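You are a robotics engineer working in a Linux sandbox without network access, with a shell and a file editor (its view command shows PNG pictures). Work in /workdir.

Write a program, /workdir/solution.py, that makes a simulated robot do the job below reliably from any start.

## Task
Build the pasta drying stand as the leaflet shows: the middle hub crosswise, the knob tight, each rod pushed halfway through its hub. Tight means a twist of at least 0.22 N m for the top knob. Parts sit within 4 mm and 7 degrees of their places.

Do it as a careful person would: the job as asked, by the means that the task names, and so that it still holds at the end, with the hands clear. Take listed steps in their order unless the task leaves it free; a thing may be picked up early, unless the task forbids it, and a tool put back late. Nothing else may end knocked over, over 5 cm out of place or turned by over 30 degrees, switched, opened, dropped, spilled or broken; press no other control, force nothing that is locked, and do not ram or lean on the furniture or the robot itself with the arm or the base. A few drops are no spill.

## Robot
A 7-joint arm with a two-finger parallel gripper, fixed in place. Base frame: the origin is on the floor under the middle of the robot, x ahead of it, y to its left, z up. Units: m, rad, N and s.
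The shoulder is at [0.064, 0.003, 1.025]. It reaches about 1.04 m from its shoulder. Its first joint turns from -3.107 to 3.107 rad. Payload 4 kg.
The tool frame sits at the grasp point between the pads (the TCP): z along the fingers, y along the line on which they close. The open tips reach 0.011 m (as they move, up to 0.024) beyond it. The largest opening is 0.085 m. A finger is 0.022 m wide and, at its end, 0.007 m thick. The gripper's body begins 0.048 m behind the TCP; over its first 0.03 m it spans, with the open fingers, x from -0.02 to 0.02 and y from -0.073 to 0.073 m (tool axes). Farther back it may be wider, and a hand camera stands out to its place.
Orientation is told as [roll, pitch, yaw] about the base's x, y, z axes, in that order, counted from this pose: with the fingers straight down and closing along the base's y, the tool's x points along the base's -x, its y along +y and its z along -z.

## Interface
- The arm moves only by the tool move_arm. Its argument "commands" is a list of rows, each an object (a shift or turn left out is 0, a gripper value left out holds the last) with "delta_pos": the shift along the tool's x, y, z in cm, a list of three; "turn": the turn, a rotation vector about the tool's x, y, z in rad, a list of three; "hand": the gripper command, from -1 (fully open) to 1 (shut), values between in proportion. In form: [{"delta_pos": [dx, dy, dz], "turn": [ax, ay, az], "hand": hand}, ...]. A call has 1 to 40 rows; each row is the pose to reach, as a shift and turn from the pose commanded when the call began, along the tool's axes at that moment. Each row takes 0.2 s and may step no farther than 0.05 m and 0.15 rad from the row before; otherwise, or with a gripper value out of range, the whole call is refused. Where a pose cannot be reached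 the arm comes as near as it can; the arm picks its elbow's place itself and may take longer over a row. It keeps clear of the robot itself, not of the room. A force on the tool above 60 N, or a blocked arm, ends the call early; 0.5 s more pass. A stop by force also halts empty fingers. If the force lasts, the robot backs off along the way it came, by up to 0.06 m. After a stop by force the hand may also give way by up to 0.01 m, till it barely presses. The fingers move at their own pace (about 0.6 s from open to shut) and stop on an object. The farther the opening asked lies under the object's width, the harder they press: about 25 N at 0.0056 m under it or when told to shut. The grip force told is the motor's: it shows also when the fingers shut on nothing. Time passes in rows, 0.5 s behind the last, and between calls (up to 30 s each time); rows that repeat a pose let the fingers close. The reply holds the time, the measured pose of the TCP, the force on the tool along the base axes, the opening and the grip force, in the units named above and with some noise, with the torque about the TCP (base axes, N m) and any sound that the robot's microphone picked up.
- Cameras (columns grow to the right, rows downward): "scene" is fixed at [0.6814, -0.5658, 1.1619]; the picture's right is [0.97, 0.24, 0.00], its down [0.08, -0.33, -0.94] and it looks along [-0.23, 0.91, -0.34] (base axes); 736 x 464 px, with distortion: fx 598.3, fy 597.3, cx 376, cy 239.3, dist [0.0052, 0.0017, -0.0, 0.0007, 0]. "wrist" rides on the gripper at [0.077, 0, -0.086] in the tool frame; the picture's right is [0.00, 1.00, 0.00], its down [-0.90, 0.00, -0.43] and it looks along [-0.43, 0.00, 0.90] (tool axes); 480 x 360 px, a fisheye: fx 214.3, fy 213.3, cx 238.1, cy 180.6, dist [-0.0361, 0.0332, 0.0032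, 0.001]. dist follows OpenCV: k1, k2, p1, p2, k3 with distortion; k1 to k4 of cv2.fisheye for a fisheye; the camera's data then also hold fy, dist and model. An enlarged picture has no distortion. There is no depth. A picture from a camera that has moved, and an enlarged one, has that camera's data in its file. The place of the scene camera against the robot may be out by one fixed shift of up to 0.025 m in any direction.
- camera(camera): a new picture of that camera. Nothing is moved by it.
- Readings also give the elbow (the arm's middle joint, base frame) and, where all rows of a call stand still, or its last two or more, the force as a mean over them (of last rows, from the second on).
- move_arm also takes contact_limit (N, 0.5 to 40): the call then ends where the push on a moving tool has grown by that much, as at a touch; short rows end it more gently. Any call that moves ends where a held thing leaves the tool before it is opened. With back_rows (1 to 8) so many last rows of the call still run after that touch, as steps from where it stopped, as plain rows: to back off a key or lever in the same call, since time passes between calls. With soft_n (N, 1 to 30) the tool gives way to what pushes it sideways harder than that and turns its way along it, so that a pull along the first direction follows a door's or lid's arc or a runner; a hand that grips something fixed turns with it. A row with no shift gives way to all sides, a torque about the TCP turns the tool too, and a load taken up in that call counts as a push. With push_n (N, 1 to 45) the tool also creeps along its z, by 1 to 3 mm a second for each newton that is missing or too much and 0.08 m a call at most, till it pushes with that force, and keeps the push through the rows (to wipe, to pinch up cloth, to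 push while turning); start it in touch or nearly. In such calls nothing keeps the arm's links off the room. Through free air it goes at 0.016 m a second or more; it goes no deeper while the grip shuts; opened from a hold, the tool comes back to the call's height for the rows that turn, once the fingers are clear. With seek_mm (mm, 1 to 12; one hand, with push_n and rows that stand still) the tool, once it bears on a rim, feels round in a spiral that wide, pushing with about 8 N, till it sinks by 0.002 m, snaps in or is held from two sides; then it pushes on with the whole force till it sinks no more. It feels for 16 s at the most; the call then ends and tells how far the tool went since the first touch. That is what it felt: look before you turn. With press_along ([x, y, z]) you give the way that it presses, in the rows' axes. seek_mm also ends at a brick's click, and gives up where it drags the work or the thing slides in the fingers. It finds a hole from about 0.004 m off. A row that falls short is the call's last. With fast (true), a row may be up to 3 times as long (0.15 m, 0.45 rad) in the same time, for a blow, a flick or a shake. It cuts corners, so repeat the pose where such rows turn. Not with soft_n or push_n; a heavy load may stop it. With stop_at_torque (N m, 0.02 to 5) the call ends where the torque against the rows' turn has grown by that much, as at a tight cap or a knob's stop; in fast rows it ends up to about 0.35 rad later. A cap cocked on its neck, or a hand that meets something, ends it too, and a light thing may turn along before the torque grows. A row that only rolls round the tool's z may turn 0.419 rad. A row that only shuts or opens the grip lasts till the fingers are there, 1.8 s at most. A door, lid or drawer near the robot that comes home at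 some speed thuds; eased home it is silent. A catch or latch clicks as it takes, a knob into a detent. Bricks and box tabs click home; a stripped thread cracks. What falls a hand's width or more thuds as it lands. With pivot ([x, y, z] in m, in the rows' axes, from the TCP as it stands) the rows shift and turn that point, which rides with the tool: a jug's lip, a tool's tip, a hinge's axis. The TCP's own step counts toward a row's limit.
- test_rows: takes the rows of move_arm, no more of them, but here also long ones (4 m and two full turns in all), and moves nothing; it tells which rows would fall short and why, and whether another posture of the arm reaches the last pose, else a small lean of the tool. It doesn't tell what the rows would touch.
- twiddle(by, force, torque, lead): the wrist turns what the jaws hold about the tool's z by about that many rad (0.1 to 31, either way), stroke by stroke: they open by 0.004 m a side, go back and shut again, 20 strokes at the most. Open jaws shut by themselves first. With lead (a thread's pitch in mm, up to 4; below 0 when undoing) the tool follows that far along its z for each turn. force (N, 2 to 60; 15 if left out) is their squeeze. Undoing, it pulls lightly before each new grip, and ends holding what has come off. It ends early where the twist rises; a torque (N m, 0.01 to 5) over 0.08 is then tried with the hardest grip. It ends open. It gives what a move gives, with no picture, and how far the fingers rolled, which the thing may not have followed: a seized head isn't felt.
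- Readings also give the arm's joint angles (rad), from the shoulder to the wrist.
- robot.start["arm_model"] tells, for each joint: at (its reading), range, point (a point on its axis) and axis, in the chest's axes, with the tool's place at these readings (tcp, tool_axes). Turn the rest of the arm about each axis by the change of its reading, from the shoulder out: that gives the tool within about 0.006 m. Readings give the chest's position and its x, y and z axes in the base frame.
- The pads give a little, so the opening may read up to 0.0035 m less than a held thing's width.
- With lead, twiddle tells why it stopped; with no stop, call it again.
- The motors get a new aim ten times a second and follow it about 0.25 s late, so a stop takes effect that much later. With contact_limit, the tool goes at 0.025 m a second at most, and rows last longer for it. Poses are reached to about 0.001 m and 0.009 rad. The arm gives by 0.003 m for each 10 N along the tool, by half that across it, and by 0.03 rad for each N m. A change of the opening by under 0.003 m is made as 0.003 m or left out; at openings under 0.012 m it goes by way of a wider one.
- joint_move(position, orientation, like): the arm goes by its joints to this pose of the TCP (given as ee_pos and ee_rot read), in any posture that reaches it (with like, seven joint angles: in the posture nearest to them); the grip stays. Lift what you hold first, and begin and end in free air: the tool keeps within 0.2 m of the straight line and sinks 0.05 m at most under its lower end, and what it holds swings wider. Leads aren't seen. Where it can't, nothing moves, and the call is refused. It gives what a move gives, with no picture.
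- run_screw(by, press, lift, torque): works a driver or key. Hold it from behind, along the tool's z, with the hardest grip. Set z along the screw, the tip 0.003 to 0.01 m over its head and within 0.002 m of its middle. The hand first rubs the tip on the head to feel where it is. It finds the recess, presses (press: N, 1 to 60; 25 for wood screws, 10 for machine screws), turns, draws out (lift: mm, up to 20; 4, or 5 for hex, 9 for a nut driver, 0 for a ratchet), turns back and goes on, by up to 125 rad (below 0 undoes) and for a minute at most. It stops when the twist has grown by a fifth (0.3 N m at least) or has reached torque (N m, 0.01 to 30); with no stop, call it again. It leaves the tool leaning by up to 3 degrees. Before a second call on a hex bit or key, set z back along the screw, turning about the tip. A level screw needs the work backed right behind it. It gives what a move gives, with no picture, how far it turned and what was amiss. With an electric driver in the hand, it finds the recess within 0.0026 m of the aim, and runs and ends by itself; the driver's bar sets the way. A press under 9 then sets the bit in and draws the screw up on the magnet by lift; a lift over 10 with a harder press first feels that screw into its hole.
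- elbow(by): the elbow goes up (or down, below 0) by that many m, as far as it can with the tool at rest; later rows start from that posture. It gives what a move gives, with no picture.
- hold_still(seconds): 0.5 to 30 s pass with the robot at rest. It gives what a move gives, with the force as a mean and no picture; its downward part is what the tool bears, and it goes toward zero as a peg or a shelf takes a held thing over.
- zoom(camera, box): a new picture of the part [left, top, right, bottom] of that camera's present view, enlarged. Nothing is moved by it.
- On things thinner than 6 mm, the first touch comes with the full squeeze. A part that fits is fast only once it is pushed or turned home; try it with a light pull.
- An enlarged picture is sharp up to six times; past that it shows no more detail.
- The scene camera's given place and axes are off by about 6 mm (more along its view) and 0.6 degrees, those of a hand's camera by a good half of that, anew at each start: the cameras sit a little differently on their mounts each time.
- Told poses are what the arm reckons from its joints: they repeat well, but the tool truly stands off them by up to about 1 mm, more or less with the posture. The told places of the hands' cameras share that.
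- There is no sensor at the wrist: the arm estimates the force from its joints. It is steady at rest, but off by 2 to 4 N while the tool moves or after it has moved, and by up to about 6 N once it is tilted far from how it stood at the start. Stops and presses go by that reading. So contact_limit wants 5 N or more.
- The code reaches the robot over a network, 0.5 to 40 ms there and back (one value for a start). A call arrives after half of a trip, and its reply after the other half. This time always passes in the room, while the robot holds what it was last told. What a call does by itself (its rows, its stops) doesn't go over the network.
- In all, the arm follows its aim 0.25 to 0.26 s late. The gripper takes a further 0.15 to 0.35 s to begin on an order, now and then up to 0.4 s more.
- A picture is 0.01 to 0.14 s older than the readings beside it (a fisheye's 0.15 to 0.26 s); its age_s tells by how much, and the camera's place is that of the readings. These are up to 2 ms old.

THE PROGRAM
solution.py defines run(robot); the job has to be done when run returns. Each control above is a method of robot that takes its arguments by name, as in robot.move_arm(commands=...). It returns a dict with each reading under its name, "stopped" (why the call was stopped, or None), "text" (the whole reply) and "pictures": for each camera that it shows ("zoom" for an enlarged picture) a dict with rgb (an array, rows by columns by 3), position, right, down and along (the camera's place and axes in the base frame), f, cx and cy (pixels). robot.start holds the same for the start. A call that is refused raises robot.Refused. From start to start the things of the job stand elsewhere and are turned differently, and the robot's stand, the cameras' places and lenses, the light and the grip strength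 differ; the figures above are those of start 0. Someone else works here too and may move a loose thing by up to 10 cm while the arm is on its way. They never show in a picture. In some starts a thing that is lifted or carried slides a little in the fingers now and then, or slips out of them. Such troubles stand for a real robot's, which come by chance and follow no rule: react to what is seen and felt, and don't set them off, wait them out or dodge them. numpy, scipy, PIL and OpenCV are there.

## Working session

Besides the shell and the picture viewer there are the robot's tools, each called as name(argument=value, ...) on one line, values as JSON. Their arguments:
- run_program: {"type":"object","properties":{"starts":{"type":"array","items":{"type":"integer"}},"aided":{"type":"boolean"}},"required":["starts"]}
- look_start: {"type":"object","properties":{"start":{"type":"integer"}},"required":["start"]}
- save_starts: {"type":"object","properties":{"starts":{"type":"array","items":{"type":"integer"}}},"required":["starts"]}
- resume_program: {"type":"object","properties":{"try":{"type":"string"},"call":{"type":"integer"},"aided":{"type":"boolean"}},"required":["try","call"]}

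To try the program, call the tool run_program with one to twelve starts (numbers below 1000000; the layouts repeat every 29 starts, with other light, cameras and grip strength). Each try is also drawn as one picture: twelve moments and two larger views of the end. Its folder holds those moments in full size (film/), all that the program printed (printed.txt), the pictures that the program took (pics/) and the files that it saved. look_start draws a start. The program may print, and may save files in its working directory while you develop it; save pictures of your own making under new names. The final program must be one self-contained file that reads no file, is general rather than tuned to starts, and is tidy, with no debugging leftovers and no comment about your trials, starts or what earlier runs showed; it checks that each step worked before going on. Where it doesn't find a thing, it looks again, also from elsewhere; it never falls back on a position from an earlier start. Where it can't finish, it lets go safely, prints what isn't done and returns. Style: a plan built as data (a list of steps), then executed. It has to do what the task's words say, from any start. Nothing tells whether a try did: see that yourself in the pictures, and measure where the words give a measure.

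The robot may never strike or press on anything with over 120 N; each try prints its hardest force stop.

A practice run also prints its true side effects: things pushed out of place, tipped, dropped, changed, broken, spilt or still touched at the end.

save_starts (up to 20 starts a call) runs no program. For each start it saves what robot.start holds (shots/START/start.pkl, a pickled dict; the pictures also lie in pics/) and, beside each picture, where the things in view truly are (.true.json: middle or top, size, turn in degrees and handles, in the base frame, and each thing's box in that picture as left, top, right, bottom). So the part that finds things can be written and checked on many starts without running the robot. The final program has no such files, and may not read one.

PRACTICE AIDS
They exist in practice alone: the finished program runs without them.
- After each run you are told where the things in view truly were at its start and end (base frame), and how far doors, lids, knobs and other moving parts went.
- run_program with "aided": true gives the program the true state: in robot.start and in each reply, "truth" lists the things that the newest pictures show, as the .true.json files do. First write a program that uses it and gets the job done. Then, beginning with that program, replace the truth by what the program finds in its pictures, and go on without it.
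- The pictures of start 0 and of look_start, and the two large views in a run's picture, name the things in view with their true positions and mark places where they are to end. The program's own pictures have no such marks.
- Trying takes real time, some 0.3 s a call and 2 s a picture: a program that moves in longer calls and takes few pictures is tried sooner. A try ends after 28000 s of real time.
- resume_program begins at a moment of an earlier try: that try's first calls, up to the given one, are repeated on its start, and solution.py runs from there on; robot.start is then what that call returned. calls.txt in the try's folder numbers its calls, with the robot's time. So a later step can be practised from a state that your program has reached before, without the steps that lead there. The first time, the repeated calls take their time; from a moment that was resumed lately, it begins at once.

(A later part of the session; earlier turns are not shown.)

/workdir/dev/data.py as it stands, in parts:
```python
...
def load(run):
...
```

```bash
cd /workdir && cat dev/collect1.py dev/rec.py dev/lib.py dev/data.py && ls exp runs tmp && cat shots/0/pics/000_scene.true.json | head -c 3000
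```

```text
def run(robot):
    a = Arm(robot); rec = Rec(robot, a); D = np.radians
    sc = robot.start['pictures']['scene']; aim = sc['position'] + sc['along'] * (0.85 - sc['position'][2]) / sc['along'][2]
    az = a.azimuth(aim); all0 = list(robot.start['truth'])
    a.shift([0, 0, 1.15 - a.pose[2]], 0.04)
    a.swing(np.r_[a.shoulder[:2] + 0.36 * toward(az)[:2], 1.15, az, 0, D(25)]); a.rest()
    rec.wide('survey0'); things = rec.truth
    foot = [t for t in things if t['name'] == 'marble foot'][0]; f = np.array(foot['centre']); f[2] = 0.752
    rec.zoom('foot0', f + [0, 0, 0.1], 0.13)
    loose = [t for t in things if t['name'] in ('hub', 'collar', 'top knob')]
    for t in loose: rec.zoom('far ' + t['name'], np.array(t['centre']), 0.06)
    rods = [np.array(t['centre']) for t in things if t['name'] == 'drying rod']
    rec.zoom('rack0', np.mean(rods, 0), 0.2)
    az = a.azimuth(f); top = f + [0, 0, 0.261]
    for dh, lean, off in ((0, 20, 20), (70, 20, 20), (0, 0, 20), (-70, 20, 20), (0, 35, 10)):
        pose = np.r_[0, 0, 0, az + D(dh), 0, D(lean)]; cam = tool_frame(pose) @ rec.mount
        ray = np.cos(D(off)) * cam[:3, 2] - np.sin(D(off)) * cam[:3, 1]
        pose[:3] = top - 0.17 * ray - cam[:3, 3]
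        print(pose, a.ease(pose))
        if a.ease(pose) < 0: continue
        a.follow([pose]); a.rest()
        if dh == 0 and lean == 20: rec.wide('survey1')
        rec.zoom('cal disc', f + [0, 0, 0.04], 0.13); rec.zoom('cal top', top, 0.025)
    c = np.mean(rods, 0); pose = np.r_[c[:2] - 0.07 * toward(D(45))[:2], 1.10, D(45), 0, D(25)]
    a.follow([np.r_[a.pose[:2], 1.1, a.pose[3:]], pose]); a.rest(); rec.wide('survey rack'); rec.zoom('rack1', c, 0.2)
    c = np.mean([t['centre'] for t in loose], 0); pose = np.r_[c[:2] - 0.07 * toward(D(45))[:2], 1.10, D(45), 0, D(25)]
    a.follow([pose]); a.rest(); rec.wide('survey parts')
    for name, per in (('collar', QUARTER), ('hub', np.pi), ('top knob', 0.01)):
        ts = [t for t in rec.truth if t['name'] == name] or [t for t in loose if t['name'] == name]
        t = max(ts, key=lambda t: norm(np.array(t['centre'])[:2] - f[:2])); c = np.array(t['centre'])
        h = a.azimuth(c) + wrap(D(t['yaw']) - a.azimuth(c), per)
        pose = np.r_[c[:2], 0.85, h, 0, D(20)]
        if norm(c[:2] - f[:2]) < 0.17: pose[2] = 1.07
        up = np.r_[pose[:2], 1.08, pose[3:]]
        if a.ease(pose) < 0 or a.ease(up) < 0: continue
        if (c[:2] - f[:2]) @ toward(D(45))[:2] > 0.12: pose[2] = 0.95
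        a.follow([up, pose]); a.rest(); rec.wide('near wide'); rec.zoom('near ' + name, c, 0.055); a.follow([up])
    rec.save()

import pickle as _pickle, time as _time
np.set_printoptions(precision=4, suppress=True, linewidth=170)
class Rec:
    def __init__(s, robot, arm):
        s.r, s.a, s.items = robot, arm, []
        s.wp = robot.start['pictures']['wrist']; s.truth = robot.start.get('truth')
        s.mount = frame((0.077, 0, -0.0868), np.array([[0, 1, 0], [-.9028, 0, -.43], [-.43, 0, .9028]]).T)
    def keep(s, tag, reply, key):
        p = dict(reply['pictures'][key]); rgb = p.pop('rgb'); p['png'] = cv2.imencode('.png', rgb)[1].tobytes()
        s.items.append(dict(tag=tag, pic=p, place=s.a.place.copy(), width=s.a.width, joints=s.a.joints, truth=reply.get('truth')))
        if reply.get('truth'): s.truth = reply['truth']
    def wide(s, tag): s.keep(tag, s.r.camera(camera='wrist'), 'wrist')
    def zoom(s, tag, P, rad):
        d = placed(inverse(s.a.place @ s.mount), P); th = np.arctan2(np.hypot(*d[:2]), d[2]); w = s.wp; k = w['dist']
        td = th*(1+k[0]*th**2+k[1]*th**4+k[2]*th**6+k[3]*th**8); u = d[:2]/np.hypot(*d[:2])*td*w['f']+[w['cx'], w['cy']]
        h = max(30, rad/norm(d)*w['f'])
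        box = [max(0, int(u[0]-h)), max(0, int(u[1]-h)), min(480, int(u[0]+h)), min(360, int(u[1]+h))]
        if box[2]-box[0] < 20 or box[3]-box[1] < 20: return
        s.keep(tag, s.r.zoom(camera='wrist', box=box), 'zoom')
    def save(s): _pickle.dump(s.items, open('rec.pkl', 'wb'))
import sys,glob; sys.path.insert(0,'/workdir/dev')
from data import *
import time
exec(''.join(open(f).read() for f in sorted(glob.glob('/workdir/src/[a-z]_*.py'))))
np.set_printoptions(precision=2,suppress=True,linewidth=200)
MOUNT0=frame((0.077,0,-0.086),Rotation.from_matrix(np.array([[0,1,0],[-.9028,0,-.43],[-.43,0,.9028]]).T).as_matrix())
def mkview(it,mount=MOUNT0,told='tcp'):
    p=it['pic']
    tool=it['place'] if told=='tcp' else frame(p['position'],Rotation.from_matrix(np.c_[p['right'],p['down'],p['along']]).as_matrix())@inverse(MOUNT0)
    return View(p,tool,mount,it['width'])
def draw(view,things,others=(),k=1):
    im=cv2.resize(np.clip(view.rgb,0,255).astype(np.uint8),None,fx=k,fy=k,interpolation=cv2.INTER_CUBIC)
    for t in things:
        o=Outline(t,view,others)
        if len(o.points)==0: continue
        o.match(2)
        for p,w,d in zip(o.pixels,o.weights,o.offsets):
            cv2.circle(im,tuple(np.round(((p+.5)*k-.5)*16).astype(int).tolist()),16,(0,255,0) if w>.5 and abs(d)<1.2 else (0,0,255),-1,cv2.LINE_AA,4)
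    return im
NAMES={'marble foot':'foot','collar':'collar','hub':'hub','top knob':'knob','drying rod':'rod'}
def true_things(truth,kind=None):
    out=[]
    for t in truth:
        k=NAMES.get(t['name'])
        if k is None or (kind and k!=kind): continue
        c=np.array(t['centre'],float); R=Rotation.from_euler('ZX',[t['yaw'],t['tilt']],degrees=True).as_matrix()
        if k=='foot': c[2]-=0.138
        out.append(Thing(k,frame(c,R)))
    return out
import pickle,glob,cv2,numpy as np
from PIL import Image, ImageDraw
def load(run):
    out={}
    for d in sorted(glob.glob(f'/workdir/runs/{run}_start*')):
        f=glob.glob(d+'/**/rec.pkl',recursive=True)
        if not f: continue
        items=pickle.load(open(f[0],'rb'))
        for it in items: it['pic']['rgb']=cv2.imdecode(np.frombuffer(it['pic']['png'],np.uint8),1)
        out[int(d.split('start')[-1])]=items
    return out
def sheet(ims,out='/workdir/tmp/m.png',cols=4,size=(400,400),labels=None):
    rows=(len(ims)+cols-1)//cols; W=Image.new('RGB',(size[0]*cols,size[1]*rows))
    for i,a in enumerate(ims):
        im=Image.fromarray(np.ascontiguousarray(a).astype(np.uint8)).convert('RGB'); k=min(size[0]/im.width,size[1]/im.height); im=im.resize((int(im.width*k),int(im.height*k)),Image.LANCZOS)
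        if labels: ImageDraw.Draw(im).text((3,3),str(labels[i]),fill=(0,255,0))
        W.paste(im,((i%cols)*size[0],(i//cols)*size[1]))
    W.save(out)
exp:
e1.py
e2.py
e3.py
e4.py
e5.py
e6.py
kin.py
lib0.py
mont.py

runs:
003_start0
004_start0
005_start0
006_start0
007_start2
007_start5
007_start6
008_start2
009_start2
010_start2
011_start6
012_start29
012_start30
012_start32
012_start33
012_start35
012_start36
012_start37
012_start42
012_start48
012_start51
012_start55
012_start56

tmp:
M012.pkl
a.png
b.png
h054.png
h057.png
h060.png
k.py
k2.py
k3.py
k4.py
m.png
m2.png
sc0.png
sc12.png
sc18.png
sc24.png
sc6.png
t1.py
t2.py
t3.py
t4.py
t5.py
t6.py
t7.py
{"time_s": 0.0, "things": [{"name": "marble foot", "centre": [0.475, 0.255, 0.89], "size": [0.16, 0.16, 0.276], "yaw": -44.0, "tilt": 0, "foot_top_z": [0.752, 1.028], "box": [322, 119, 426, 321]}, {"name": "collar", "centre": [0.467, 0.409, 0.77], "size": [0.026, 0.026, 0.036], "yaw": -34.0, "tilt": 0, "foot_top_z": [0.752, 0.788], "box": [381, 238, 401, 264]}, {"name": "hub", "centre": [0.187, 0.421, 0.766], "size": [0.066, 0.04, 0.028], "yaw": -40.0, "tilt": 0, "foot_top_z": [0.752, 0.78], "box": [233, 227, 267, 253]}, {"name": "collar", "centre": [0.274, 0.403, 0.77], "size": [0.026, 0.026, 0.036], "yaw": -62.0, "tilt": 0, "foot_top_z": [0.752, 0.788], "box": [280, 233, 297, 257]}, {"name": "hub", "centre": [0.251, 0.484, 0.766], "size": [0.066, 0.04, 0.028], "yaw": -46.0, "tilt": 0, "foot_top_z": [0.752, 0.78], "box": [278, 219, 309, 243]}, {"name": "collar", "centre": [0.308, 0.24, 0.77], "size": [0.026, 0.026, 0.036], "yaw": -104.0, "tilt": 0, "foot_top_z": [0.752, 0.788], "box": [258, 267, 282, 295]}, {"name": "hub", "centre": [0.298, 0.613, 0.766], "size": [0.066, 0.04, 0.028], "yaw": 72.0, "tilt": 0, "foot_top_z":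 [0.752, 0.78], "box": [318, 204, 351, 226]}, {"name": "drying rod", "centre": [0.589, 0.168, 0.771], "size": [0.01, 0.01, 0.28], "yaw": -45.0, "tilt": 90, "foot_top_z": [0.766, 0.776], "box": [348, 293, 516, 350]}, {"name": "drying rod", "centre": [0.615, 0.141, 0.771], "size": [0.01, 0.01, 0.28], "yaw": -45.0, "tilt": 90, "foot_top_z": [0.766, 0.776], "box": [363, 303, 535, 363]}, {"name": "drying rod", "centre": [0.641, 0.115, 0.771], "size": [0.01, 0.01, 0.28], "yaw": -45.0, "tilt": 90, "foot_top_z": [0.766, 0.776], "box": [379, 313, 555, 378]}, {"name": "drying rod", "centre": [0.668, 0.089, 0.771], "size": [0.01, 0.01, 0.28], "yaw": -45.0, "tilt": 90, "foot_top_z": [0.766, 0.776], "box": [395, 323, 576, 394]}, {"name": "drying rod", "centre": [0.694, 0.063, 0.771], "size": [0.01, 0.01, 0.28], "yaw": -45.0, "tilt": 90, "foot_top_z": [0.766, 0.776], "box": [414, 335, 598, 411]}, {"name": "drying rod", "centre": [0.72, 0.037, 0.771], "size": [0.01, 0.01, 0.28], "yaw": -45.0, "tilt": 90, "foot_top_z": [0.766, 0.776], "box": [435, 348, 623, 430]}, {"name": "top knob", "centre": [0.431, 0.127, 0.769], "size": [0.038, 0.038, 0.034], "yaw": -98.0, "tilt": 0, "foot_top_z": [0.752, 0.786], "box": [305, 308, 333, 338]}]}
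```

View /workdir/start0/pics/000_scene.png

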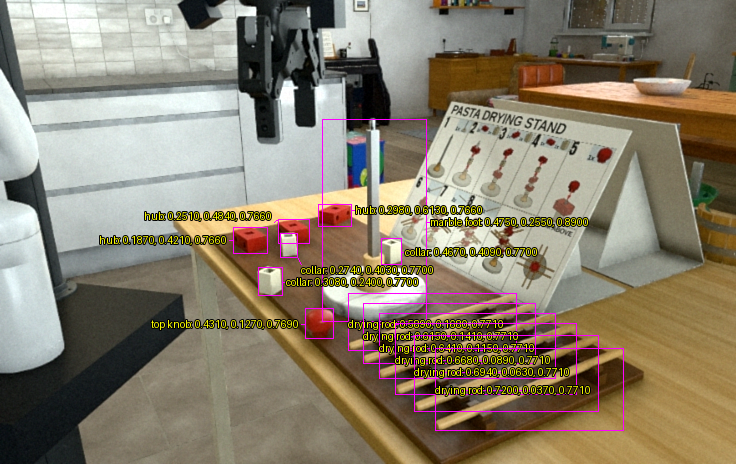

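```bash
cd /workdir && wc -c exp/*.py && cat exp/lib0.py exp/e4.py exp/e5.py exp/e6.py | cut -c1-260
```

```text
 1116 exp/e1.py
 1699 exp/e2.py
 3704 exp/e3.py
 2528 exp/e4.py
 2695 exp/e5.py
  799 exp/e6.py
 1523 exp/kin.py
 4039 exp/lib0.py
  749 exp/mont.py
18852 total
import time, pickle
import numpy as np, cv2
from scipy.spatial.transform import Rotation as Rot
np.set_printoptions(precision=4,suppress=True,linewidth=160)
R0=np.diag([-1.,1,-1])
CAM_P=np.array([0.077,0,-0.086])
def rv(v): return Rot.from_rotvec(v).as_matrix()
def lg(R): return Rot.from_matrix(R).as_rotvec()
def Rz(a): return rv([0,0,a])
def tool(yaw,tilt=0.): return Rz(yaw)@rv([0,tilt,0])@R0
def hand_for(w): return float(np.clip(1-2*w/0.085,-1,1))
KNOWN=['stopped', 'text', 't', 'ee_pos', 'ee_rot', 'contact_force', 'wrist_torque', 'grip_width', 'finger_force', 'joint angles', 'elbow', "joints allow a turn about the tool's z of", 'chest position', 'chest axes', 'pictures','truth']
def best_yaw(y,p,per):
    az=np.arctan2(p[1],p[0]-0.06)+np.pi
    return y+per*np.round((az-y)/per)
class Arm:
    def __init__(s,robot):
        s.r=robot; s.read(robot.start); s.cp,s.cR=s.p.copy(),s.R.copy(); s.truth=robot.start.get('truth'); s.wp=robot.start['pictures']['wrist']; s.sp=robot.start['pictures']['scene']; s.n=0
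    def read(s,r):
        s.last=r; s.p=np.array(r['ee_pos']); s.R=Rot.from_euler('xyz',r['ee_rot']).as_matrix()@R0
        s.w=r['grip_width']; s.F=np.array(r['contact_force']); s.q=np.array(r['joint angles'])
    def rows(s,poses,hand=None,**kw):
        rows=[]
        for p,R in poses:
            row={'delta_pos':(100*s.cR.T@(p-s.cp)).tolist(),'turn':lg(s.cR.T@R).tolist()}
            if hand is not None: row['hand']=hand
            rows.append(row)
        r=s.r.move_arm(commands=rows,**kw); s.read(r); s.n+=1
        if r['stopped'] or kw.get('push_n') or kw.get('soft_n'):
            print('  stopped:',r['stopped']); s.cp,s.cR=s.p.copy(),s.R.copy()
        else:
            s.cp,s.cR=np.array(poses[-1][0]),poses[-1][1]
            if np.linalg.norm(s.cp-s.p)>0.004 or np.linalg.norm(lg(s.cR.T@s.R))>0.02: print('  resync',s.cp-s.p,lg(s.cR.T@s.R)); s.cp,s.cR=s.p.copy(),s.R.copy()
        extra={k:v for k,v in r.items() if k not in KNOWN}
        extra={k:v for k,v in extra.items() if not k.startswith('stopped') and k!='mean force'}
        if extra: print('  extra',extra)
        return r
    def go(s,p,R=None,step=0.045,hand=None,hold=0,**kw):
        p=np.array(p,float); R=s.cR if R is None else R
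        w=lg(s.cR.T@R); n=int(max(1,np.ceil(np.linalg.norm(p-s.cp)/step),np.ceil(np.linalg.norm(w)/0.14)))
        poses=[(s.cp+(p-s.cp)*k/n,s.cR@rv(w*k/n)) for k in range(1,n+1)]+[(p,R)]*hold
        for i in range(0,len(poses),40):
            r=s.rows(poses[i:i+40],hand,**kw)
            if r['stopped']: break
        return r
    def fine(s,p,R,n=3):
        for i in range(n):
            dp=p-s.p; dw=lg(R@s.R.T)
            print('   err',dp*1000,dw*1000)
            if np.linalg.norm(dp)<2e-4 and np.linalg.norm(dw)<0.002: break
            s.rows([(s.cp+dp,rv(dw)@s.cR)])
    def grip(s,w): return s.rows([(s.cp,s.cR)],hand_for(w))
    def say(s,t=''): print(t,'t',s.last['t'],'p',s.p,'e',(s.p-s.cp)*1000,'F',s.F,'T',s.last['wrist_torque'],'w',s.w,s.last['finger_force'],[v for k,v in s.last.items() if 'sound' in k or 'hear' in k])
    def wzoom(s,P,rad):
        c=s.p+s.R@CAM_P; ax=np.array([[0,1,0],[-.9026,0,-.4305],[-.4305,0,.9026]])@s.R.T
        d=ax@(np.array(P)-c); th=np.arctan2(np.hypot(*d[:2]),d[2]); w=s.wp; k=w['dist']
        td=th*(1+k[0]*th**2+k[1]*th**4+k[2]*th**6+k[3]*th**8); u=d[:2]/np.hypot(*d[:2])*td*w['f']+[w['cx'],w['cy']]
        h=rad/np.linalg.norm(d)*w['f']
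        box=[max(0,int(u[0]-h)),max(0,int(u[1]-h)),min(480,int(u[0]+h)),min(360,int(u[1]+h))]
        r=s.r.zoom(camera='wrist',box=box); z=r['pictures']['zoom']; return z
    def szoom(s,P,rad):
        w=s.sp; d=np.array([w['right'],w['down'],w['along']])@(np.array(P)-w['position']); u=d[:2]/d[2]*w['f']+[w['cx'],w['cy']]; h=rad/d[2]*w['f']
        H,W=w['rgb'].shape[:2]
        r=s.r.zoom(camera='scene',box=[max(0,int(u[0]-h)),max(0,int(u[1]-h)),min(W,int(u[0]+h)),min(H,int(u[1]+h))]); return r['pictures']['zoom']
    def things(s,name): return [t for t in s.truth if t['name']==name]
def rod_exp(a,robot,k,side,rodi,rods,hubs):
    D=np.radians; T=D(25)
    c=np.array(rods[rodi]['centre']); v=np.array([np.cos(D(45)),np.sin(D(45)),0]); R=tool(D(225),T)
    g=c+0.02*v
    a.go([a.p[0],a.p[1],1.02]); a.go([g[0],g[1],1.0],R,hand=hand_for(0.03)); a.go(g+[0,0,0.08],R); robot.camera(camera='wrist'); a.wzoom(g+0.1*v,0.04)
    a.go(g+[0,0,0.012],R,step=0.02); a.say('prerod'); a.rows([(a.cp,a.cR)],1.0); a.say('rod grip'); tip=a.R.T@(c+0.14*v-a.p); ax=a.R.T@v
    robot.camera(camera='wrist'); a.wzoom(c+0.1*v,0.04)
    h=hubs[k]; hc=np.array(h['centre']); y=D(h['yaw'])+np.pi/2
    d=np.array([np.cos(y),np.sin(y),0]); 
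    if d@np.array([0.7,0.7,0])+0.8*d@np.array([-0.7,0.7,0])<0: d=-d
    n=np.array([-d[1],d[0],0]); R2=tool(np.arctan2(d[1],d[0])+np.pi,T)
    mouth=hc+side*0.02*n-0.02*d
    P=lambda s: mouth+s*d-R2@tip
    a.go([g[0],g[1],0.85],R); p=P(-0.05); a.go([p[0],p[1],0.85],R2); a.go(p,R2); a.go(P(-0.012),R2); a.say('hover'); robot.camera(camera='wrist'); a.wzoom(mouth-0.02*d,0.05); a.szoom(mouth,0.06)
    e=mouth-(a.p+a.R@tip); e-=d*(e@d); print('tip err',e*1000); 
    r=a.go(P(0.012)+e*0.7,R2,step=0.003,contact_limit=5); a.say('in'); a.wzoom(mouth-0.02*d,0.05); a.szoom(mouth,0.06)
    r=a.go(a.cp+0.028*d,step=0.005,contact_limit=6); a.say('in2'); a.szoom(mouth,0.12)
    a.grip(0.02); a.say('open'); a.szoom(mouth,0.2)
    for st in range(2):
        a.go(a.cp-0.06*d); a.rows([(a.cp,a.cR)],1.0); a.say('regrip'); a.go(a.cp+0.06*d,step=0.01,contact_limit=8); a.say('push'); a.grip(0.02)
    robot.camera(camera='wrist')
    a.go(a.cp-0.04*a.R[:,2]); a.go(a.cp-0.05*d); c=robot.camera(camera='wrist'); print([(t['centre'],t['yaw'],t['tilt']) for t in c['truth'] if t['name'] in('drying rod','marble foot','hub')])
def run(robot):
    a=Arm.__new__(Arm); a.r=robot; a.read(robot.start); a.cp,a.cR=a.p.copy(),a.R.copy(); a.n=0
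    a.wp=robot.camera(camera='wrist')['pictures']['wrist']; c=robot.camera(camera='scene'); a.sp=c['pictures']['scene']; a.truth=c['truth']
    a.go(a.cp+[0,0,0.06]); a.go([0.38,0.26,1.12],tool(np.radians(225),0.4))
    a.truth=robot.camera(camera='scene')['truth']
    rods=a.things('drying rod'); hubs=sorted(a.things('hub'),key=lambda t:t['centre'][2])
    rod_exp(a,robot,0,1,5,rods,hubs)
    rod_exp(a,robot,0,-1,4,rods,hubs)
    rod_exp(a,robot,1,1,3,rods,hubs)
    a.go([a.p[0],a.p[1],1.08]); a.go([0.25,0.45,1.08])
    for yaw in (0,45,90,135):
        a.go([0.25,0.45,0.98],tool(np.radians(150+yaw)),hand=-1 if yaw<90 else 0.5); a.szoom(a.p+[0,0,0.07],0.11)
def rod_exp(a,robot,k,side,rodi,rods,hubs):
    D=np.radians; T=D(25)
    c=np.array(rods[rodi]['centre']); v=np.array([np.cos(D(45)),np.sin(D(45)),0]); R=tool(D(225),T)
    g=c+0.02*v
    a.go([a.p[0],a.p[1],1.02]); a.go([g[0],g[1],1.0],R,hand=hand_for(0.03)); a.go(g+[0,0,0.08],R); robot.camera(camera='wrist'); a.wzoom(g+0.1*v,0.04)
    a.go(g+[0,0,0.012],R,step=0.02); a.say('prerod'); a.rows([(a.cp,a.cR)],1.0); a.say('rod grip'); tip=a.R.T@(c+0.14*v-a.p); ax=a.R.T@v
    robot.camera(camera='wrist'); a.wzoom(c+0.1*v,0.04)
    h=hubs[k]; hc=np.array(h['centre']); y=D(h['yaw'])+np.pi/2
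    d=np.array([np.cos(y),np.sin(y),0]); 
    if d@np.array([0.7,0.7,0])+0.8*d@np.array([-0.7,0.7,0])<0: d=-d
    n=np.array([-d[1],d[0],0]); R2=tool(np.arctan2(d[1],d[0])+np.pi,T)
    mouth=hc+side*0.02*n-0.02*d
    P=lambda s: mouth+s*d-R2@tip
    a.go([g[0],g[1],0.85],R); p=P(-0.05); a.go([g[0],g[1],p[2]],R); a.go(p,R2); a.go(P(-0.012),R2); a.say('hover'); robot.camera(camera='wrist'); a.wzoom(mouth-0.02*d,0.05); a.szoom(mouth,0.06)
    e=mouth-(a.p+a.R@tip); e-=d*(e@d); print('tip err',e*1000); 
    r=a.go(P(0.012)+e*0.7,R2,step=0.003,contact_limit=5); a.say('in'); a.wzoom(mouth-0.02*d,0.05); a.szoom(mouth,0.06)
    r=a.go(a.cp+0.028*d,step=0.005,contact_limit=6); a.say('in2'); a.szoom(mouth,0.12)
    a.grip(0.02); a.say('open'); a.szoom(mouth,0.2)
    def tr(): print('   ',[(t['centre'],t['yaw'],t['tilt']) for t in robot.camera(camera='wrist')['truth'] if t['name']=='marble foot' or (t['name']=='drying rod' and abs(t['centre'][2]-hc[2])<0.02)])
    tr()
    for st in range(2):
        a.go(a.cp-0.06*d-[0,0,0.002]); a.rows([(a.cp,a.cR)],1.0); a.say('regrip'); a.szoom(mouth-0.08*d,0.1); tr()
        Rd=rv(n*0.03); Rk=a.cR; a.go(hc+Rd@(a.cp-hc),Rd@a.cR); a.szoom(mouth-0.08*d,0.1); tr()
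        for i in range(4): a.go(a.cp+0.015*d,step=0.005,hold=3); a.say('push')
        tr(); a.grip(0.02); a.go(a.cp,Rk); tr()
    robot.camera(camera='wrist')
    a.go(a.cp-0.04*a.R[:,2]); a.go(a.cp-0.05*d); c=robot.camera(camera='wrist'); print([(t['centre'],t['yaw'],t['tilt']) for t in c['truth'] if t['name'] in('drying rod','marble foot','hub')])
def run(robot):
    a=Arm.__new__(Arm); a.r=robot; a.read(robot.start); a.cp,a.cR=a.p.copy(),a.R.copy(); a.n=0
    a.wp=robot.camera(camera='wrist')['pictures']['wrist']; c=robot.camera(camera='scene'); a.sp=c['pictures']['scene']; a.truth=c['truth']
    a.go(a.cp+[0,0,0.06]); a.go([0.38,0.26,1.12],tool(np.radians(225),0.4))
    a.truth=robot.camera(camera='scene')['truth']
    rods=a.things('drying rod'); hubs=sorted(a.things('hub'),key=lambda t:t['centre'][2])
    rod_exp(a,robot,2,1,5,rods,hubs)
    print(robot.elbow(by=0.3)['text'])
def run(robot):
    a=Arm.__new__(Arm); a.r=robot; a.read(robot.start); a.cp,a.cR=a.p.copy(),a.R.copy(); a.n=0
    def st(): 
        c=robot.camera(camera='wrist'); print('    ',[(t['name'],t['centre'],t['yaw']) for t in c['truth'] if t['name'] in('marble foot','top knob')])
    st(); a.go(a.cp+[0,0,0.03],hand=-0.8); a.go(a.cp,tool(np.radians(260))); r=robot.elbow(by=0.3); a.read(r); print(a.q,a.p,r['t']); a.cp,a.cR=a.p.copy(),a.R.copy()
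    a.go([0.4812,0.236,1.06],tool(np.radians(260)));  a.go([0.4812,0.236,1.04]); a.say('at')
    for force,tq in [(30,0.2),(60,0.25),(60,0.35),(60,0.45),(60,0.6),(60,1.0)]:
        r=robot.twiddle(by=1.0,force=force,torque=tq); a.read(r); print(force,tq,r['t'],{k:v for k,v in r.items() if k not in KNOWN},r['stopped'],r['ee_rot'],r['wrist_torque']); st()
```

```bash
cd /workdir && cat tmp/t7.py | cut -c1-220; cat tmp/t2.py | cut -c1-220; python3 - <<'E'
import json,numpy as np
for s in range(29):
    T=json.load(open(f'shots/{s}/pics/000_scene.true.json'))['things']
    f=[t for t in T if t['name']=='marble foot'][0]; c=np.array(f['centre'][:2])
    u=np.array([.7071,-.7071]); v=np.array([.7071,.7071])
    def rel(t): d=np.array(t['centre'][:2])-c; return '%s(%d,%d)'%(t['name'][0],d@u*1000,d@v*1000)
    rods=[t for t in T if t['name']=='drying rod']
    print(s,'foot',c,f['yaw'],' '.join(rel(t) for t in T if t['name'] in('collar','hub','top knob')),'|',rel(rods[0]),rel(rods[-1]),len(rods))
E
```

```text
exec(open('/workdir/dev/lib.py').read())
D=load('012'); ims=[]; M=pickle.load(open('tmp/M012.pkl','rb')); rng=np.random.default_rng(0)
for s,its in D.items():
    m,fp,lp=M[s]; f=Thing('foot',fp); L=Thing('leaflet',lp); T=true_things(its[0]['truth']); out=[]
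    v=mkview(its[0],m)
    B=[b for b in spot_blobs(v,'pale',fp[2,3]+.022,[f,L]) if norm(b-f.position)<.6]
    print(s,[int(min(norm((b-x.position)[:2]) for x in T if x.kind=='collar')*1000) for b in B][:10])
    truth=its[0]['truth']; t0=time.time()
    for it in its:
        if it['truth']: truth=it['truth']
        if not (it['tag'].startswith('far') or it['tag'].startswith('near ')) or it['tag']=='near wide': continue
        kind=NAMES[it['tag'].split(' ',1)[1]]; v=mkview(it,m); c=v.on_level(np.array([240.,240]),0.77)
        x=min(true_things(truth,kind),key=lambda t:norm(t.position-c))
        th,sc=identify(v,['collar'] if kind=='collar' else ['hub','knob'],x.position+rng.uniform(-.015,.015,3),fp[2,3],[f,L])
        e=(th.position-x.position)*1000; per={'collar':QUARTER,'hub':np.pi,'knob':1e-9}[kind]
        ok=th.kind==kind and abs(th.place[2,2]-x.place[2,2])<.1
        out.append('%s%s%s %.2f(%.1f,%.1f,%.0f)'%('' if ok else '!!',it['tag'][0],kind[0],sc,norm(e[:2]),e[2],np.degrees(wrap(heading_of(th.place[:3,0])-heading_of(x.place[:3,0]),per))))
        if (not ok or sc<0.8) and len(ims)<12: ims.append(draw(v,[th],[f,L]))
    print('  ',*out,'%.1fs'%(time.time()-t0))
sheet(ims,cols=4,size=(400,400))
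exec(open('/workdir/dev/lib.py').read())
D=load('012')
def foot(p):
    return [turned([(0.002, p['R']), (p['H'], p['R'])], colour="pale"),
             turned([(0.022, p['sr']), (p['sh'], p['sr']), (SOCKET_TOP, 0.016)]),
             block((p['w'], p['w'], p['top'] - SOCKET_TOP), (0, 0, (p['top'] + SOCKET_TOP) / 2), p['fil'], marks=[(square(p['mk'], p['top']), Z)]),
             turned([(p['top'], p['st']), (p['stt'] - 0.001, p['st']), (p['stt'], p['st']-0.0007)])]
p=dict(R=.08,H=.021,sr=.030,sh=.026,w=.014,top=.261,fil=.0005,mk=.0136,st=.0037,stt=.276)
step=dict(R=.0002,H=.001,sr=.0003,sh=.002,w=.0001,top=.0005,fil=.0002,mk=.0002,st=.0001,stt=.0005)
S=[]
for s in (29,33,37,42,48,55):
    its=D[s]; f0=true_things(its[0]['truth'],'foot')[0]; V=[mkview(it) for it in its if it['tag'].startswith('cal')]
    SHAPES['foot']=foot(p); f=Thing('foot',f0.place.copy()); fit(f,V,[.01,.01,.01,0,0,.1],reach=0.006,mount_spread=[.004]*3+[.007]*3); S.append([f,V])
def score(p):
    SHAPES['foot']=foot(p); tot=[]
    for f,V in S:
        for v,pl in zip(V,f.pl):
            o=Outline(Thing('foot',pl),v).match(2.5); tot.append(np.mean(o.weights*np.exp(-.5*(o.offsets/1.0)**2)))
    return np.mean(tot)
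for rnd in range(3):
    SHAPES['foot']=foot(p); zs=[]
    for f,V in S:
        f.solids=SHAPES['foot']; fit(f,V,[.01,.01,.01,0,0,.1],reach=0.001,mount_spread=[.004]*3+[.007]*3); f.pl=[]; zs.append(f.position[2])
        for v in V:
            g=Thing('foot',f.place.copy()); fit(g,[v],[.0003,.0003,.0001,0,0,.003],reach=0.001); f.pl.append(g.place)
    best=score(p)
    for k in p:
        for sg in (1,-1):
            while True:
                q=dict(p); q[k]+=sg*step[k]; sc=score(q)
                if sc>best+1e-4 and q['fil']>=0: p,best=q,sc
                else: break
    print(round(best,3),{k:round(v*1000,2) for k,v in p.items()},np.array(zs)*1000,flush=True)
0 foot [0.475 0.255] -44.0 c(-114,103) h(-321,-86) c(-246,-37) h(-320,3) c(-107,-128) h(-378,127) t(59,-121) | d(142,19) d(327,19) 6
1 foot [0.402 0.373] -126.0 c(-298,156) h(-335,-118) c(-258,31) h(-335,-28) c(-199,-132) h(-368,85) t(-113,-156) | d(127,-12) d(312,-12) 6
2 foot [0.466 0.326] -134.0 c(-301,31) h(-331,-133) c(-242,-168) h(-330,-43) c(-252,65) h(-383,33) t(-93,-171) | d(132,-31) d(317,-33) 6
3 foot [0.489 0.304] -139.0 c(-277,-173) h(-345,-130) c(-226,9) h(-345,-40) c(-380,115) h(-369,14) t(21,-152) | d(117,-25) d(301,-26) 6
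4 foot [0.484 0.487] 38.0 c(21,-150) h(-261,-195) c(130,-46) h(-263,-66) c(-328,-113) h(-219,35) t(-103,-151) | d(200,-51) d(385,-51) 6
5 foot [0.364 0.424] 178.0 c(-328,-137) h(-242,-135) c(106,-161) h(-242,-44) c(-157,-21) h(-299,94) t(-48,-162) | d(219,-28) d(405,-28) 6
6 foot [0.482 0.235] 137.0 c(-144,-79) h(-339,-127) c(-54,-139) h(-339,-36) c(-336,131) h(-436,-9) t(32,-173) | d(123,-21) d(308,-22) 6
7 foot [0.476 0.416] -156.0 c(-106,-135) h(-307,-150) c(-397,-111) h(-306,-60) c(-368,10) h(-326,106) t(113,-184) | d(155,-45) d(340,-45) 6
8 foot [0.43  0.257] -28.0 c(-298,93) h(-346,-132) c(-137,-21) h(-337,-16) c(-286,188) h(-378,58) t(-67,-149) | d(125,0) d(310,0) 6
9 foot [0.426 0.361] -145.0 c(-306,36) h(-329,-128) c(-234,96) h(-252,-37) c(-305,125) h(-410,77) t(-242,-147) | d(132,-22) d(318,-22) 6
10 foot [0.327 0.515] 46.0 c(60,-113) h(-182,-165) c(-118,24) h(-181,-75) c(238,58) h(-249,13) t(-12,-189) | d(280,-60) d(465,-60) 6
11 foot [0.349 0.434] -135.0 c(-251,217) h(-239,-26) c(-314,4) h(-238,63) c(-113,45) h(-330,87) t(147,-60) | d(224,75) d(409,74) 6
12 foot [0.454 0.451] 138.0 c(-115,-140) h(-217,-109) c(-298,-131) h(-195,46) c(196,76) h(-207,124) t(9,-123) | d(245,-4) d(430,-4) 6
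13 foot [0.417 0.555] -36.0 c(-142,-120) h(-276,-160) c(-82,-127) h(-259,-37) c(-183,-63) h(-296,44) t(-49,-178) | d(186,-56) d(371,-57) 6
14 foot [0.375 0.433] 137.0 c(-169,-76) h(-316,-178) c(-268,-113) h(-301,-28) c(-234,-57) h(-320,88) t(-390,-164) | d(139,-36) d(323,-36) 6
15 foot [0.438 0.39 ] 125.0 c(108,-165) h(-226,-160) c(-43,-199) h(-227,-70) c(-323,0) h(-263,94) t(37,-171) | d(236,-56) d(420,-57) 6
16 foot [0.405 0.432] 116.0 c(-174,47) h(-312,-115) c(-265,84) h(-312,-25) c(-307,119) h(-372,43) t(28,-162) | d(150,-13) d(336,-14) 6
17 foot [0.559 0.339] 142.0 c(-101,-190) h(-309,-159) c(-151,9) h(-309,-69) c(-234,67) h(-359,16) t(-197,-141) | d(153,-51) d(338,-50) 6
18 foot [0.455 0.448] -154.0 c(-181,-18) h(-320,-108) c(-306,65) h(-319,-18) c(-397,-25) h(-395,123) t(-94,-146) | d(143,-3) d(327,-3) 6
19 foot [0.496 0.315] 147.0 c(-128,128) h(-361,-133) c(-112,-132) h(-312,110) c(-430,68) h(-422,127) t(-181,-131) | d(120,11) d(305,11) 6
20 foot [0.373 0.431] 101.0 c(31,-186) h(-323,-138) c(-387,-49) h(-323,-48) c(-359,94) h(-284,86) t(-138,-155) | d(139,-33) d(323,-33) 6
21 foot [0.376 0.48 ] 127.0 c(-335,116) h(-263,-130) c(-185,-52) h(-263,-39) c(-350,-134) h(-246,29) t(-129,-132) | d(200,-28) d(385,-28) 6
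22 foot [0.397 0.387] -136.0 c(-72,-156) h(-223,-134) c(-187,157) h(-168,79) c(-243,50) h(-255,132) t(102,-146) | d(241,-19) d(425,-19) 6
23 foot [0.486 0.433] 141.0 c(-78,-161) h(-252,-119) c(-136,57) h(-252,-30) c(-184,28) h(-292,84) t(108,-152) | d(210,-14) d(395,-14) 6
24 foot [0.499 0.371] 112.0 c(-361,109) h(-303,-164) c(-204,-168) h(-305,-45) c(-147,-164) h(-290,101) t(-63,-162) | d(157,-30) d(342,-30) 6
25 foot [0.323 0.427] -122.0 c(-233,50) h(-245,-183) c(-245,-16) h(-248,-68) c(163,70) h(-321,38) t(89,-166) | d(214,-51) d(398,-50) 6
26 foot [0.371 0.428] 0.0 c(59,-148) h(-275,-135) c(-58,-163) h(-275,4) c(-179,-97) h(-367,70) t(144,-162) | d(188,-29) d(373,-29) 6
27 foot [0.29  0.339] -50.0 c(-393,94) h(-296,-23) c(-310,31) h(-185,178) c(-388,-41) h(-286,211) t(-137,-66) | d(166,84) d(351,85) 6
28 foot [0.38 0.38] 54.0 c(-205,-62) h(-326,-147) c(-386,-41) h(-321,14) c(-214,31) h(-362,89) t(2,-156) | d(147,-2) d(333,-2) 6
```

```bash
cd /workdir && grep -h -i -E "twid|roll|stroke|knob" runs/00[5-9]*/printed.txt runs/01[01]*/printed.txt | cut -c1-330 | head -40; sed -n '/knob/,$p' exp/e3.py | cut -c1-240 | head -30; cat tmp/t1.py tmp/t3.py | cut -c1-220 | head -60
```

```text
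grip knob t 156.0 p [0.2789 0.2707 0.7772] e [-0.1 -0.3 -0.8] F [ 0.1 -0.8  1.4] T [0.24, 0.01, -0.17] w 0.0372 37.5 []
knob down t 162.9 p [0.4662 0.3254 1.0462] e [0. 0. 0.] F [ 0.8 -2.8  1.1] T [0.33, 0.08, 0.08] w 0.0372 37.6 []
fingers rolled: 17.279
strokes: 6
fingers rolled: 9.442
strokes: 5
fingers rolled: 11.1
strokes: 7
grip knob t 165.5 p [0.2144 0.3427 0.7786] e [-0.6 -0.3  0.6] F [ 0.  -0.9 -0.7] T [0.12, -0.14, 0.25] w 0.0376 37.1 []
knob down t 171.2 p [0.3642 0.4232 1.0478] e [0. 0. 0.] F [-1.  -0.3  0.4] T [-0.03, -0.41, 0.12] w 0.0376 36.9 []
fingers rolled: 16.581
strokes: 6
fingers rolled: 12.566
strokes: 5
fingers rolled: 8.744
strokes: 5
grip knob t 170.2 p [0.3828 0.0898 0.7762] e [ 0.8  0.8 -1.8] F [ 2.6 -0.7  1.5] T [-0.01, 0.26, 0.17] w 0.0368 23.1 []
knob down t 177.2 p [0.4839 0.2375 1.0516] e [0. 0. 0.] F [ 2.   1.5 -0.2] T [-0.33, 0.32, 0.14] w 0.0368 22.9 []
fingers rolled: 17.628
strokes: 6
fingers rolled: 12.566
strokes: 5
fingers rolled: 12.566
strokes: 5
     [('marble foot', [0.466, 0.326, 0.89], -134.0), ('top knob', [0.466, 0.326, 1.031], 56.0)]
     [('marble foot', [0.466, 0.326, 0.89], -134.0), ('top knob', [0.466, 0.326, 1.031], 55.0)]
     [('marble foot', [0.466, 0.326, 0.89], -135.0), ('top knob', [0.466, 0.326, 1.031], 55.0)]
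     [('marble foot', [0.466, 0.326, 0.89], -135.0), ('top knob', [0.466, 0.326, 1.031], 54.0)]
     [('marble foot', [0.466, 0.326, 0.89], -135.0), ('top knob', [0.466, 0.326, 1.031], 54.0)]
     [('marble foot', [0.466, 0.326, 0.89], -135.0), ('top knob', [0.466, 0.326, 1.031], 54.0)]
     [('marble foot', [0.466, 0.326, 0.89], -135.0), ('top knob', [0.466, 0.326, 1.031], 54.0)]
     [('marble foot', [0.481, 0.236, 0.89], 137.0), ('top knob', [0.481, 0.236, 1.031], -115.0)]
30 0.2 397.1 {'mean force': [2.8, -2.61, 0.5], 'fingers rolled': 0.035, 'strokes': 2} the twist at the wrist rose to the torque asked for [-0.007, 0.01, 0.988] [0.2, 0.53, -0.07]
     [('marble foot', [0.481, 0.236, 0.89], 137.0), ('top knob', [0.481, 0.236, 1.031], -133.0)]
60 0.25 410.4 {'mean force': [2.14, -0.05, -0.39], 'fingers rolled': 0.017, 'strokes': 2} the twist at the wrist rose to the torque asked for [-0.005, 0.011, 0.944] [-0.21, 0.35, -0.04]
     [('marble foot', [0.481, 0.236, 0.89], 137.0), ('top knob', [0.481, 0.236, 1.031], -137.0)]
60 0.35 423.4 {'mean force': [0.51, -0.56, 0.54], 'fingers rolled': 0.035, 'strokes': 2} the twist at the wrist rose to the torque asked for [-0.007, 0.01, 0.848] [0.05, 0.07, -0.17]
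     [('marble foot', [0.481, 0.236, 0.89], 137.0), ('top knob', [0.481, 0.236, 1.031], -138.0)]
60 0.45 445.3 {'mean force': [1.52, -1.27, 1.62], 'fingers rolled': 0.367, 'strokes': 2} the twist at the wrist rose to the torque asked for [-0.012, 0.003, 0.367] [-0.11, 0.31, 0.06]
     [('marble foot', [0.481, 0.236, 0.89], 137.0), ('top knob', [0.481, 0.236, 1.031], -142.0)]
    # knob
    t=[t for t in all0 if t['name']=='top knob'][0]; c=np.array(t['centre']); R=tool(D(225))
    a.go([c[0],c[1],1.10],R,hand=hand_for(0.06)); R=tool(D(225+70)); a.go([c[0],c[1],1.10],R)
    a.go([c[0],c[1],0.83],R); refresh(a,c,0.04); c=np.array(near(a,'top knob',c)['centre'])
    a.go([c[0],c[1],0.83],R); a.go([c[0],c[1],0.778],R,step=0.015); a.rows([(a.cp,a.cR)],1.0); a.say('grip knob'); off=c-a.p
    a.go([c[0],c[1],1.085],R); a.go([f[0],f[1],1.085],R); refresh(a,a.p+[0,0,-0.03],0.055); print(a.things('hub'))
    f=np.array(a.things('marble foot')[0]['centre'])
    a.go([f[0]-off[0],f[1]-off[1],1.06],R); r=a.go([f[0]-off[0],f[1]-off[1],1.04],R,step=0.003,contact_limit=5); a.say('knob down'); a.szoom(a.p,0.05)
    print('real',time.time()-t0,a.n)
    for i in range(3):
        r=robot.twiddle(by=25,force=15,torque=0.3,lead=1.25); a.read(r); print(r['text']); a.szoom(a.p,0.05)
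        if r['stopped']: break
    print('real',time.time()-t0,a.n)
exec(open('/workdir/dev/lib.py').read())
D=load('012'); ims=[]
for s,its in D.items():
  for told in ('tcp','cam'):
    f0=true_things(its[0]['truth'],'foot')[0]; f=Thing('foot',f0.place.copy())
    V=[mkview(it,told=told) for it in its if it['tag'].startswith('cal')]
    t=time.time()
    sc=fit(f,V,[.01,.01,.01,0,0,.1],reach=0.006,mount_spread=[.004]*3+[.007]*3)
    sc=fit(f,V,[.01,.01,.01,0,0,.1],reach=0.001,mount_spread=[.004]*3+[.007]*3)
    m=V[0].mount; per=[]
    for i in range(0,len(V),2):
        g=Thing('foot',f.place.copy()); fit(g,V[i:i+2],[.003,.003,.003,0,0,.1],reach=0.002); per.append((g.position-f.position)*1000)
    print(s,told,'%.2f'%sc,'err',(f.position-f0.position)*1000,'%.1f'%np.degrees(turn_of(inverse(f0.place)@f.place)[2]),'mount',(m[:3,3]-MOUNT0[:3,3])*1000,turn_of(m@inverse(MOUNT0))*1000,'view sd',np.std(per,0),'%.1fs'%
  if s in(29,48): ims+=[draw(V[i],[f]) for i in (0,1,3,5)]
sheet(ims,cols=4,size=(480,480))
exec(open('/workdir/dev/lib.py').read())
D=load('012')
def foot(p):
    return [turned([(0.002, p['R']), (p['H'], p['R'])], colour="pale"),
             turned([(0.020, p['sr']), (p['sh'], p['sr']), (SOCKET_TOP, 0.016)]),
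             block((p['w'], p['w'], p['top'] - SOCKET_TOP), (0, 0, (p['top'] + SOCKET_TOP) / 2), p['fil'], marks=[(square(p['mk'], p['top']), Z)]),
             turned([(p['top'], p['st']), (p['stt'] - 0.001, p['st']), (p['stt'], p['st']-0.0007)])]
p0=dict(R=.08,H=.019,sr=.0298,sh=.024,w=.014,top=.261,fil=.0007,mk=.0138,st=.0039,stt=.276)
S={s:[mkview(it) for it in its if it['tag'].startswith('cal')] for s,its in list(D.items())[::2]}
for ch in ({},{'top':.260},{'top':.259},{'top':.262},{'H':.018},{'H':.018,'top':.260},{'H':.020},{'w':.0139}):
    SHAPES['foot']=foot({**p0,**ch}); R=[]
    for s,V in S.items():
        f0=true_things(D[s][0]['truth'],'foot')[0]; f=Thing('foot',f0.place.copy())
        for v in V: v.mount=MOUNT0
        fit(f,V,[.01,.01,.01,0,0,.1],reach=0.006,mount_spread=[.004]*3+[.007]*3)
        sc=fit(f,V,[.01,.01,.01,0,0,.1],reach=0.001,mount_spread=[.004]*3+[.007]*3); R.append([sc*100,(f.position-f0.position)[2]*1000,(V[0].mount[2,3]+.086)*1000])
    print(ch,np.mean(R,0),np.std(R,0),flush=True)
```

```bash
cd /workdir && grep -A45 "knob down" runs/007_start2/printed.txt | cut -c1-260 | grep -v -E "^(chest|contact|finger_force|elbow)" | head -50; cat tmp/t4.py tmp/t5.py | cut -c1-230 | head -50; ls runs/007_start2
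```

```text
knob down t 162.9 p [0.4662 0.3254 1.0462] e [0. 0. 0.] F [ 0.8 -2.8  1.1] T [0.33, 0.08, 0.08] w 0.0372 37.6 []
real 166.56774711608887 110
t: 229.1
ee_pos: [0.4652, 0.3255, 1.0437]
ee_rot: [0.012, 0.004, 0.433]
mean force: [1.02, -0.7, 1.82]
wrist_torque: [0.07, 0.21, -0.12]
grip_width: 0.0544
joint angles: [1.098, 0.592, 0.819, 1.196, -0.433, 1.525, -3.058]
fingers rolled: 17.279
strokes: 6
t: 288.9
ee_pos: [0.4666, 0.3259, 1.0413]
ee_rot: [0.005, 0.006, -0.033]
mean force: [1.02, -0.92, 1.23]
wrist_torque: [0.01, 0.35, -0.04]
grip_width: 0.0544
joint angles: [1.274, 1.056, 1.864, 1.204, -1.159, 2.002, -3.081]
fingers rolled: 9.442
strokes: 5
t: 363.7
ee_pos: [0.4655, 0.3261, 1.0367]
ee_rot: [-0.008, -0.012, 2.12]
mean force: [0.26, -0.98, 1.39]
wrist_torque: [0.17, 0.22, 0.03]
grip_width: 0.0544
joint angles: [1.019, 0.552, 0.635, 1.222, -0.332, 1.457, -1.443]
fingers rolled: 11.1
strokes: 7
stopped: the twist at the wrist rose to the torque asked for
real 441.9678897857666 110
exec(open('/workdir/dev/lib.py').read())
D=load('012'); ims=[]
for s,its in D.items():
    v=mkview(its[0]); T=true_things(its[0]['truth']); f0=[t for t in T if t.kind=='foot'][0]
    t=time.time(); G=spot_feet(v); t1=time.time()
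    print(s,'feet',[(g.position-f0.position)*1000 for g in G],end=' ')
    f,sc=best_fit(G,v,[.01,.01,.02,0,0,0],reach=0.01); print('%.2f'%sc,(f.position-f0.position)*1000)
    t2=time.time(); L,sc=spot_leaflet(v,f); t3=time.time()
    lt=[x for x in its[0]['truth'] if 'leaflet' in x['name']]
    print('   leaf %.2f'%sc,np.degrees(heading_of(L.place[:3,0])),(frame(turn=[0,0,np.pi/4])[:3,:3]@(L.position-lt[0]['centre'])*1000) if lt else '')
    for tint,kinds in (('red',('hub','knob')),('pale',('collar',))):
        B=spot_blobs(v,tint,f.position[2]+0.022,[f,L]); B=[b for b in B if norm(b-f.position)<0.6]
        print('  ',tint,[int(min(norm((b-x.position)[:2]) for x in T if x.kind in kinds)*1000) for b in B][:14])
    t4=time.time(); Rr=spot_rods(v,f.position[2]+0.019,[f,L]); t5=time.time()
    print('   rods',[int(min(norm((b.position-x.position)[:2]) for x in T if x.kind=='rod')*1000) for b in Rr][:14],'times',np.diff([t,t1,t2,t3,t4,t5]))
    ims.append(draw(v,[f,L]+Rr[:6]))
sheet(ims,cols=4,size=(480,360))
exec(open('/workdir/dev/lib.py').read())
D=load('012'); ims=[]; M={}
for s,its in D.items():
    T=true_things(its[0]['truth']); f0=[t for t in T if t.kind=='foot'][0]; f=Thing('foot',f0.place.copy())
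    V=[mkview(it) for it in its if it['tag']=='cal disc']
    fit(f,V,[.01,.01,.01,0,0,.1],reach=0.008,mount_spread=[.004]*3+[.007]*3)
    sc=fit(f,V,[.01,.01,.01,0,0,.1],reach=0.002,mount_spread=[.004]*3+[.007]*3); m=V[0].mount
    print(s,'%.2f'%sc,(f.position-f0.position)*1000,(m[:3,3]-MOUNT0[:3,3])*1000)
    v=mkview(its[0],m); L,sc=spot_leaflet(v,f); M[s]=(m,f.place,L.place)
    for tag in ('survey0','survey1','survey parts'):
      v=mkview([i for i in its if i['tag']==tag][0],m)
      for tint,kinds in (('red',('hub','knob')),('pale',('collar',))):
        B=spot_blobs(v,tint,f.position[2]+0.022,[f,L]); B=[b for b in B if norm(b-f.position)<0.6]
        print('  ',tint,[int(min(norm((b-x.position)[:2]) for x in T if x.kind in kinds)*1000) for b in B][:10],end='')
      print()
    for tag in ('rack1',):
        v=mkview([i for i in its if i['tag']==tag][0],m)
        Rr=spot_rods(v,f.position[2]+0.019,[f,L])[:9]; out=[]
        for r in Rr:
            sc=fit(r,[v],[.005,.005,.01,.03,.03,0],[f,L],axes=r.place[:3,:3],reach=0.005)
            x=min((x for x in T if x.kind=='rod'),key=lambda x:norm(x.position-r.position)); e=(r.position-x.position)*1000
            out.append('%.2f(%d,%d)'%(sc,norm(e[:2]),e[2]))
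        print('   ',tag,*out)
        if len(ims)<8: ims.append(draw(v,Rr))
pickle.dump(M,open('tmp/M012.pkl','wb'))
sheet(ims,cols=4,size=(480,480))
calls.txt
film
film.png
pics
printed.txt
solution.py
```

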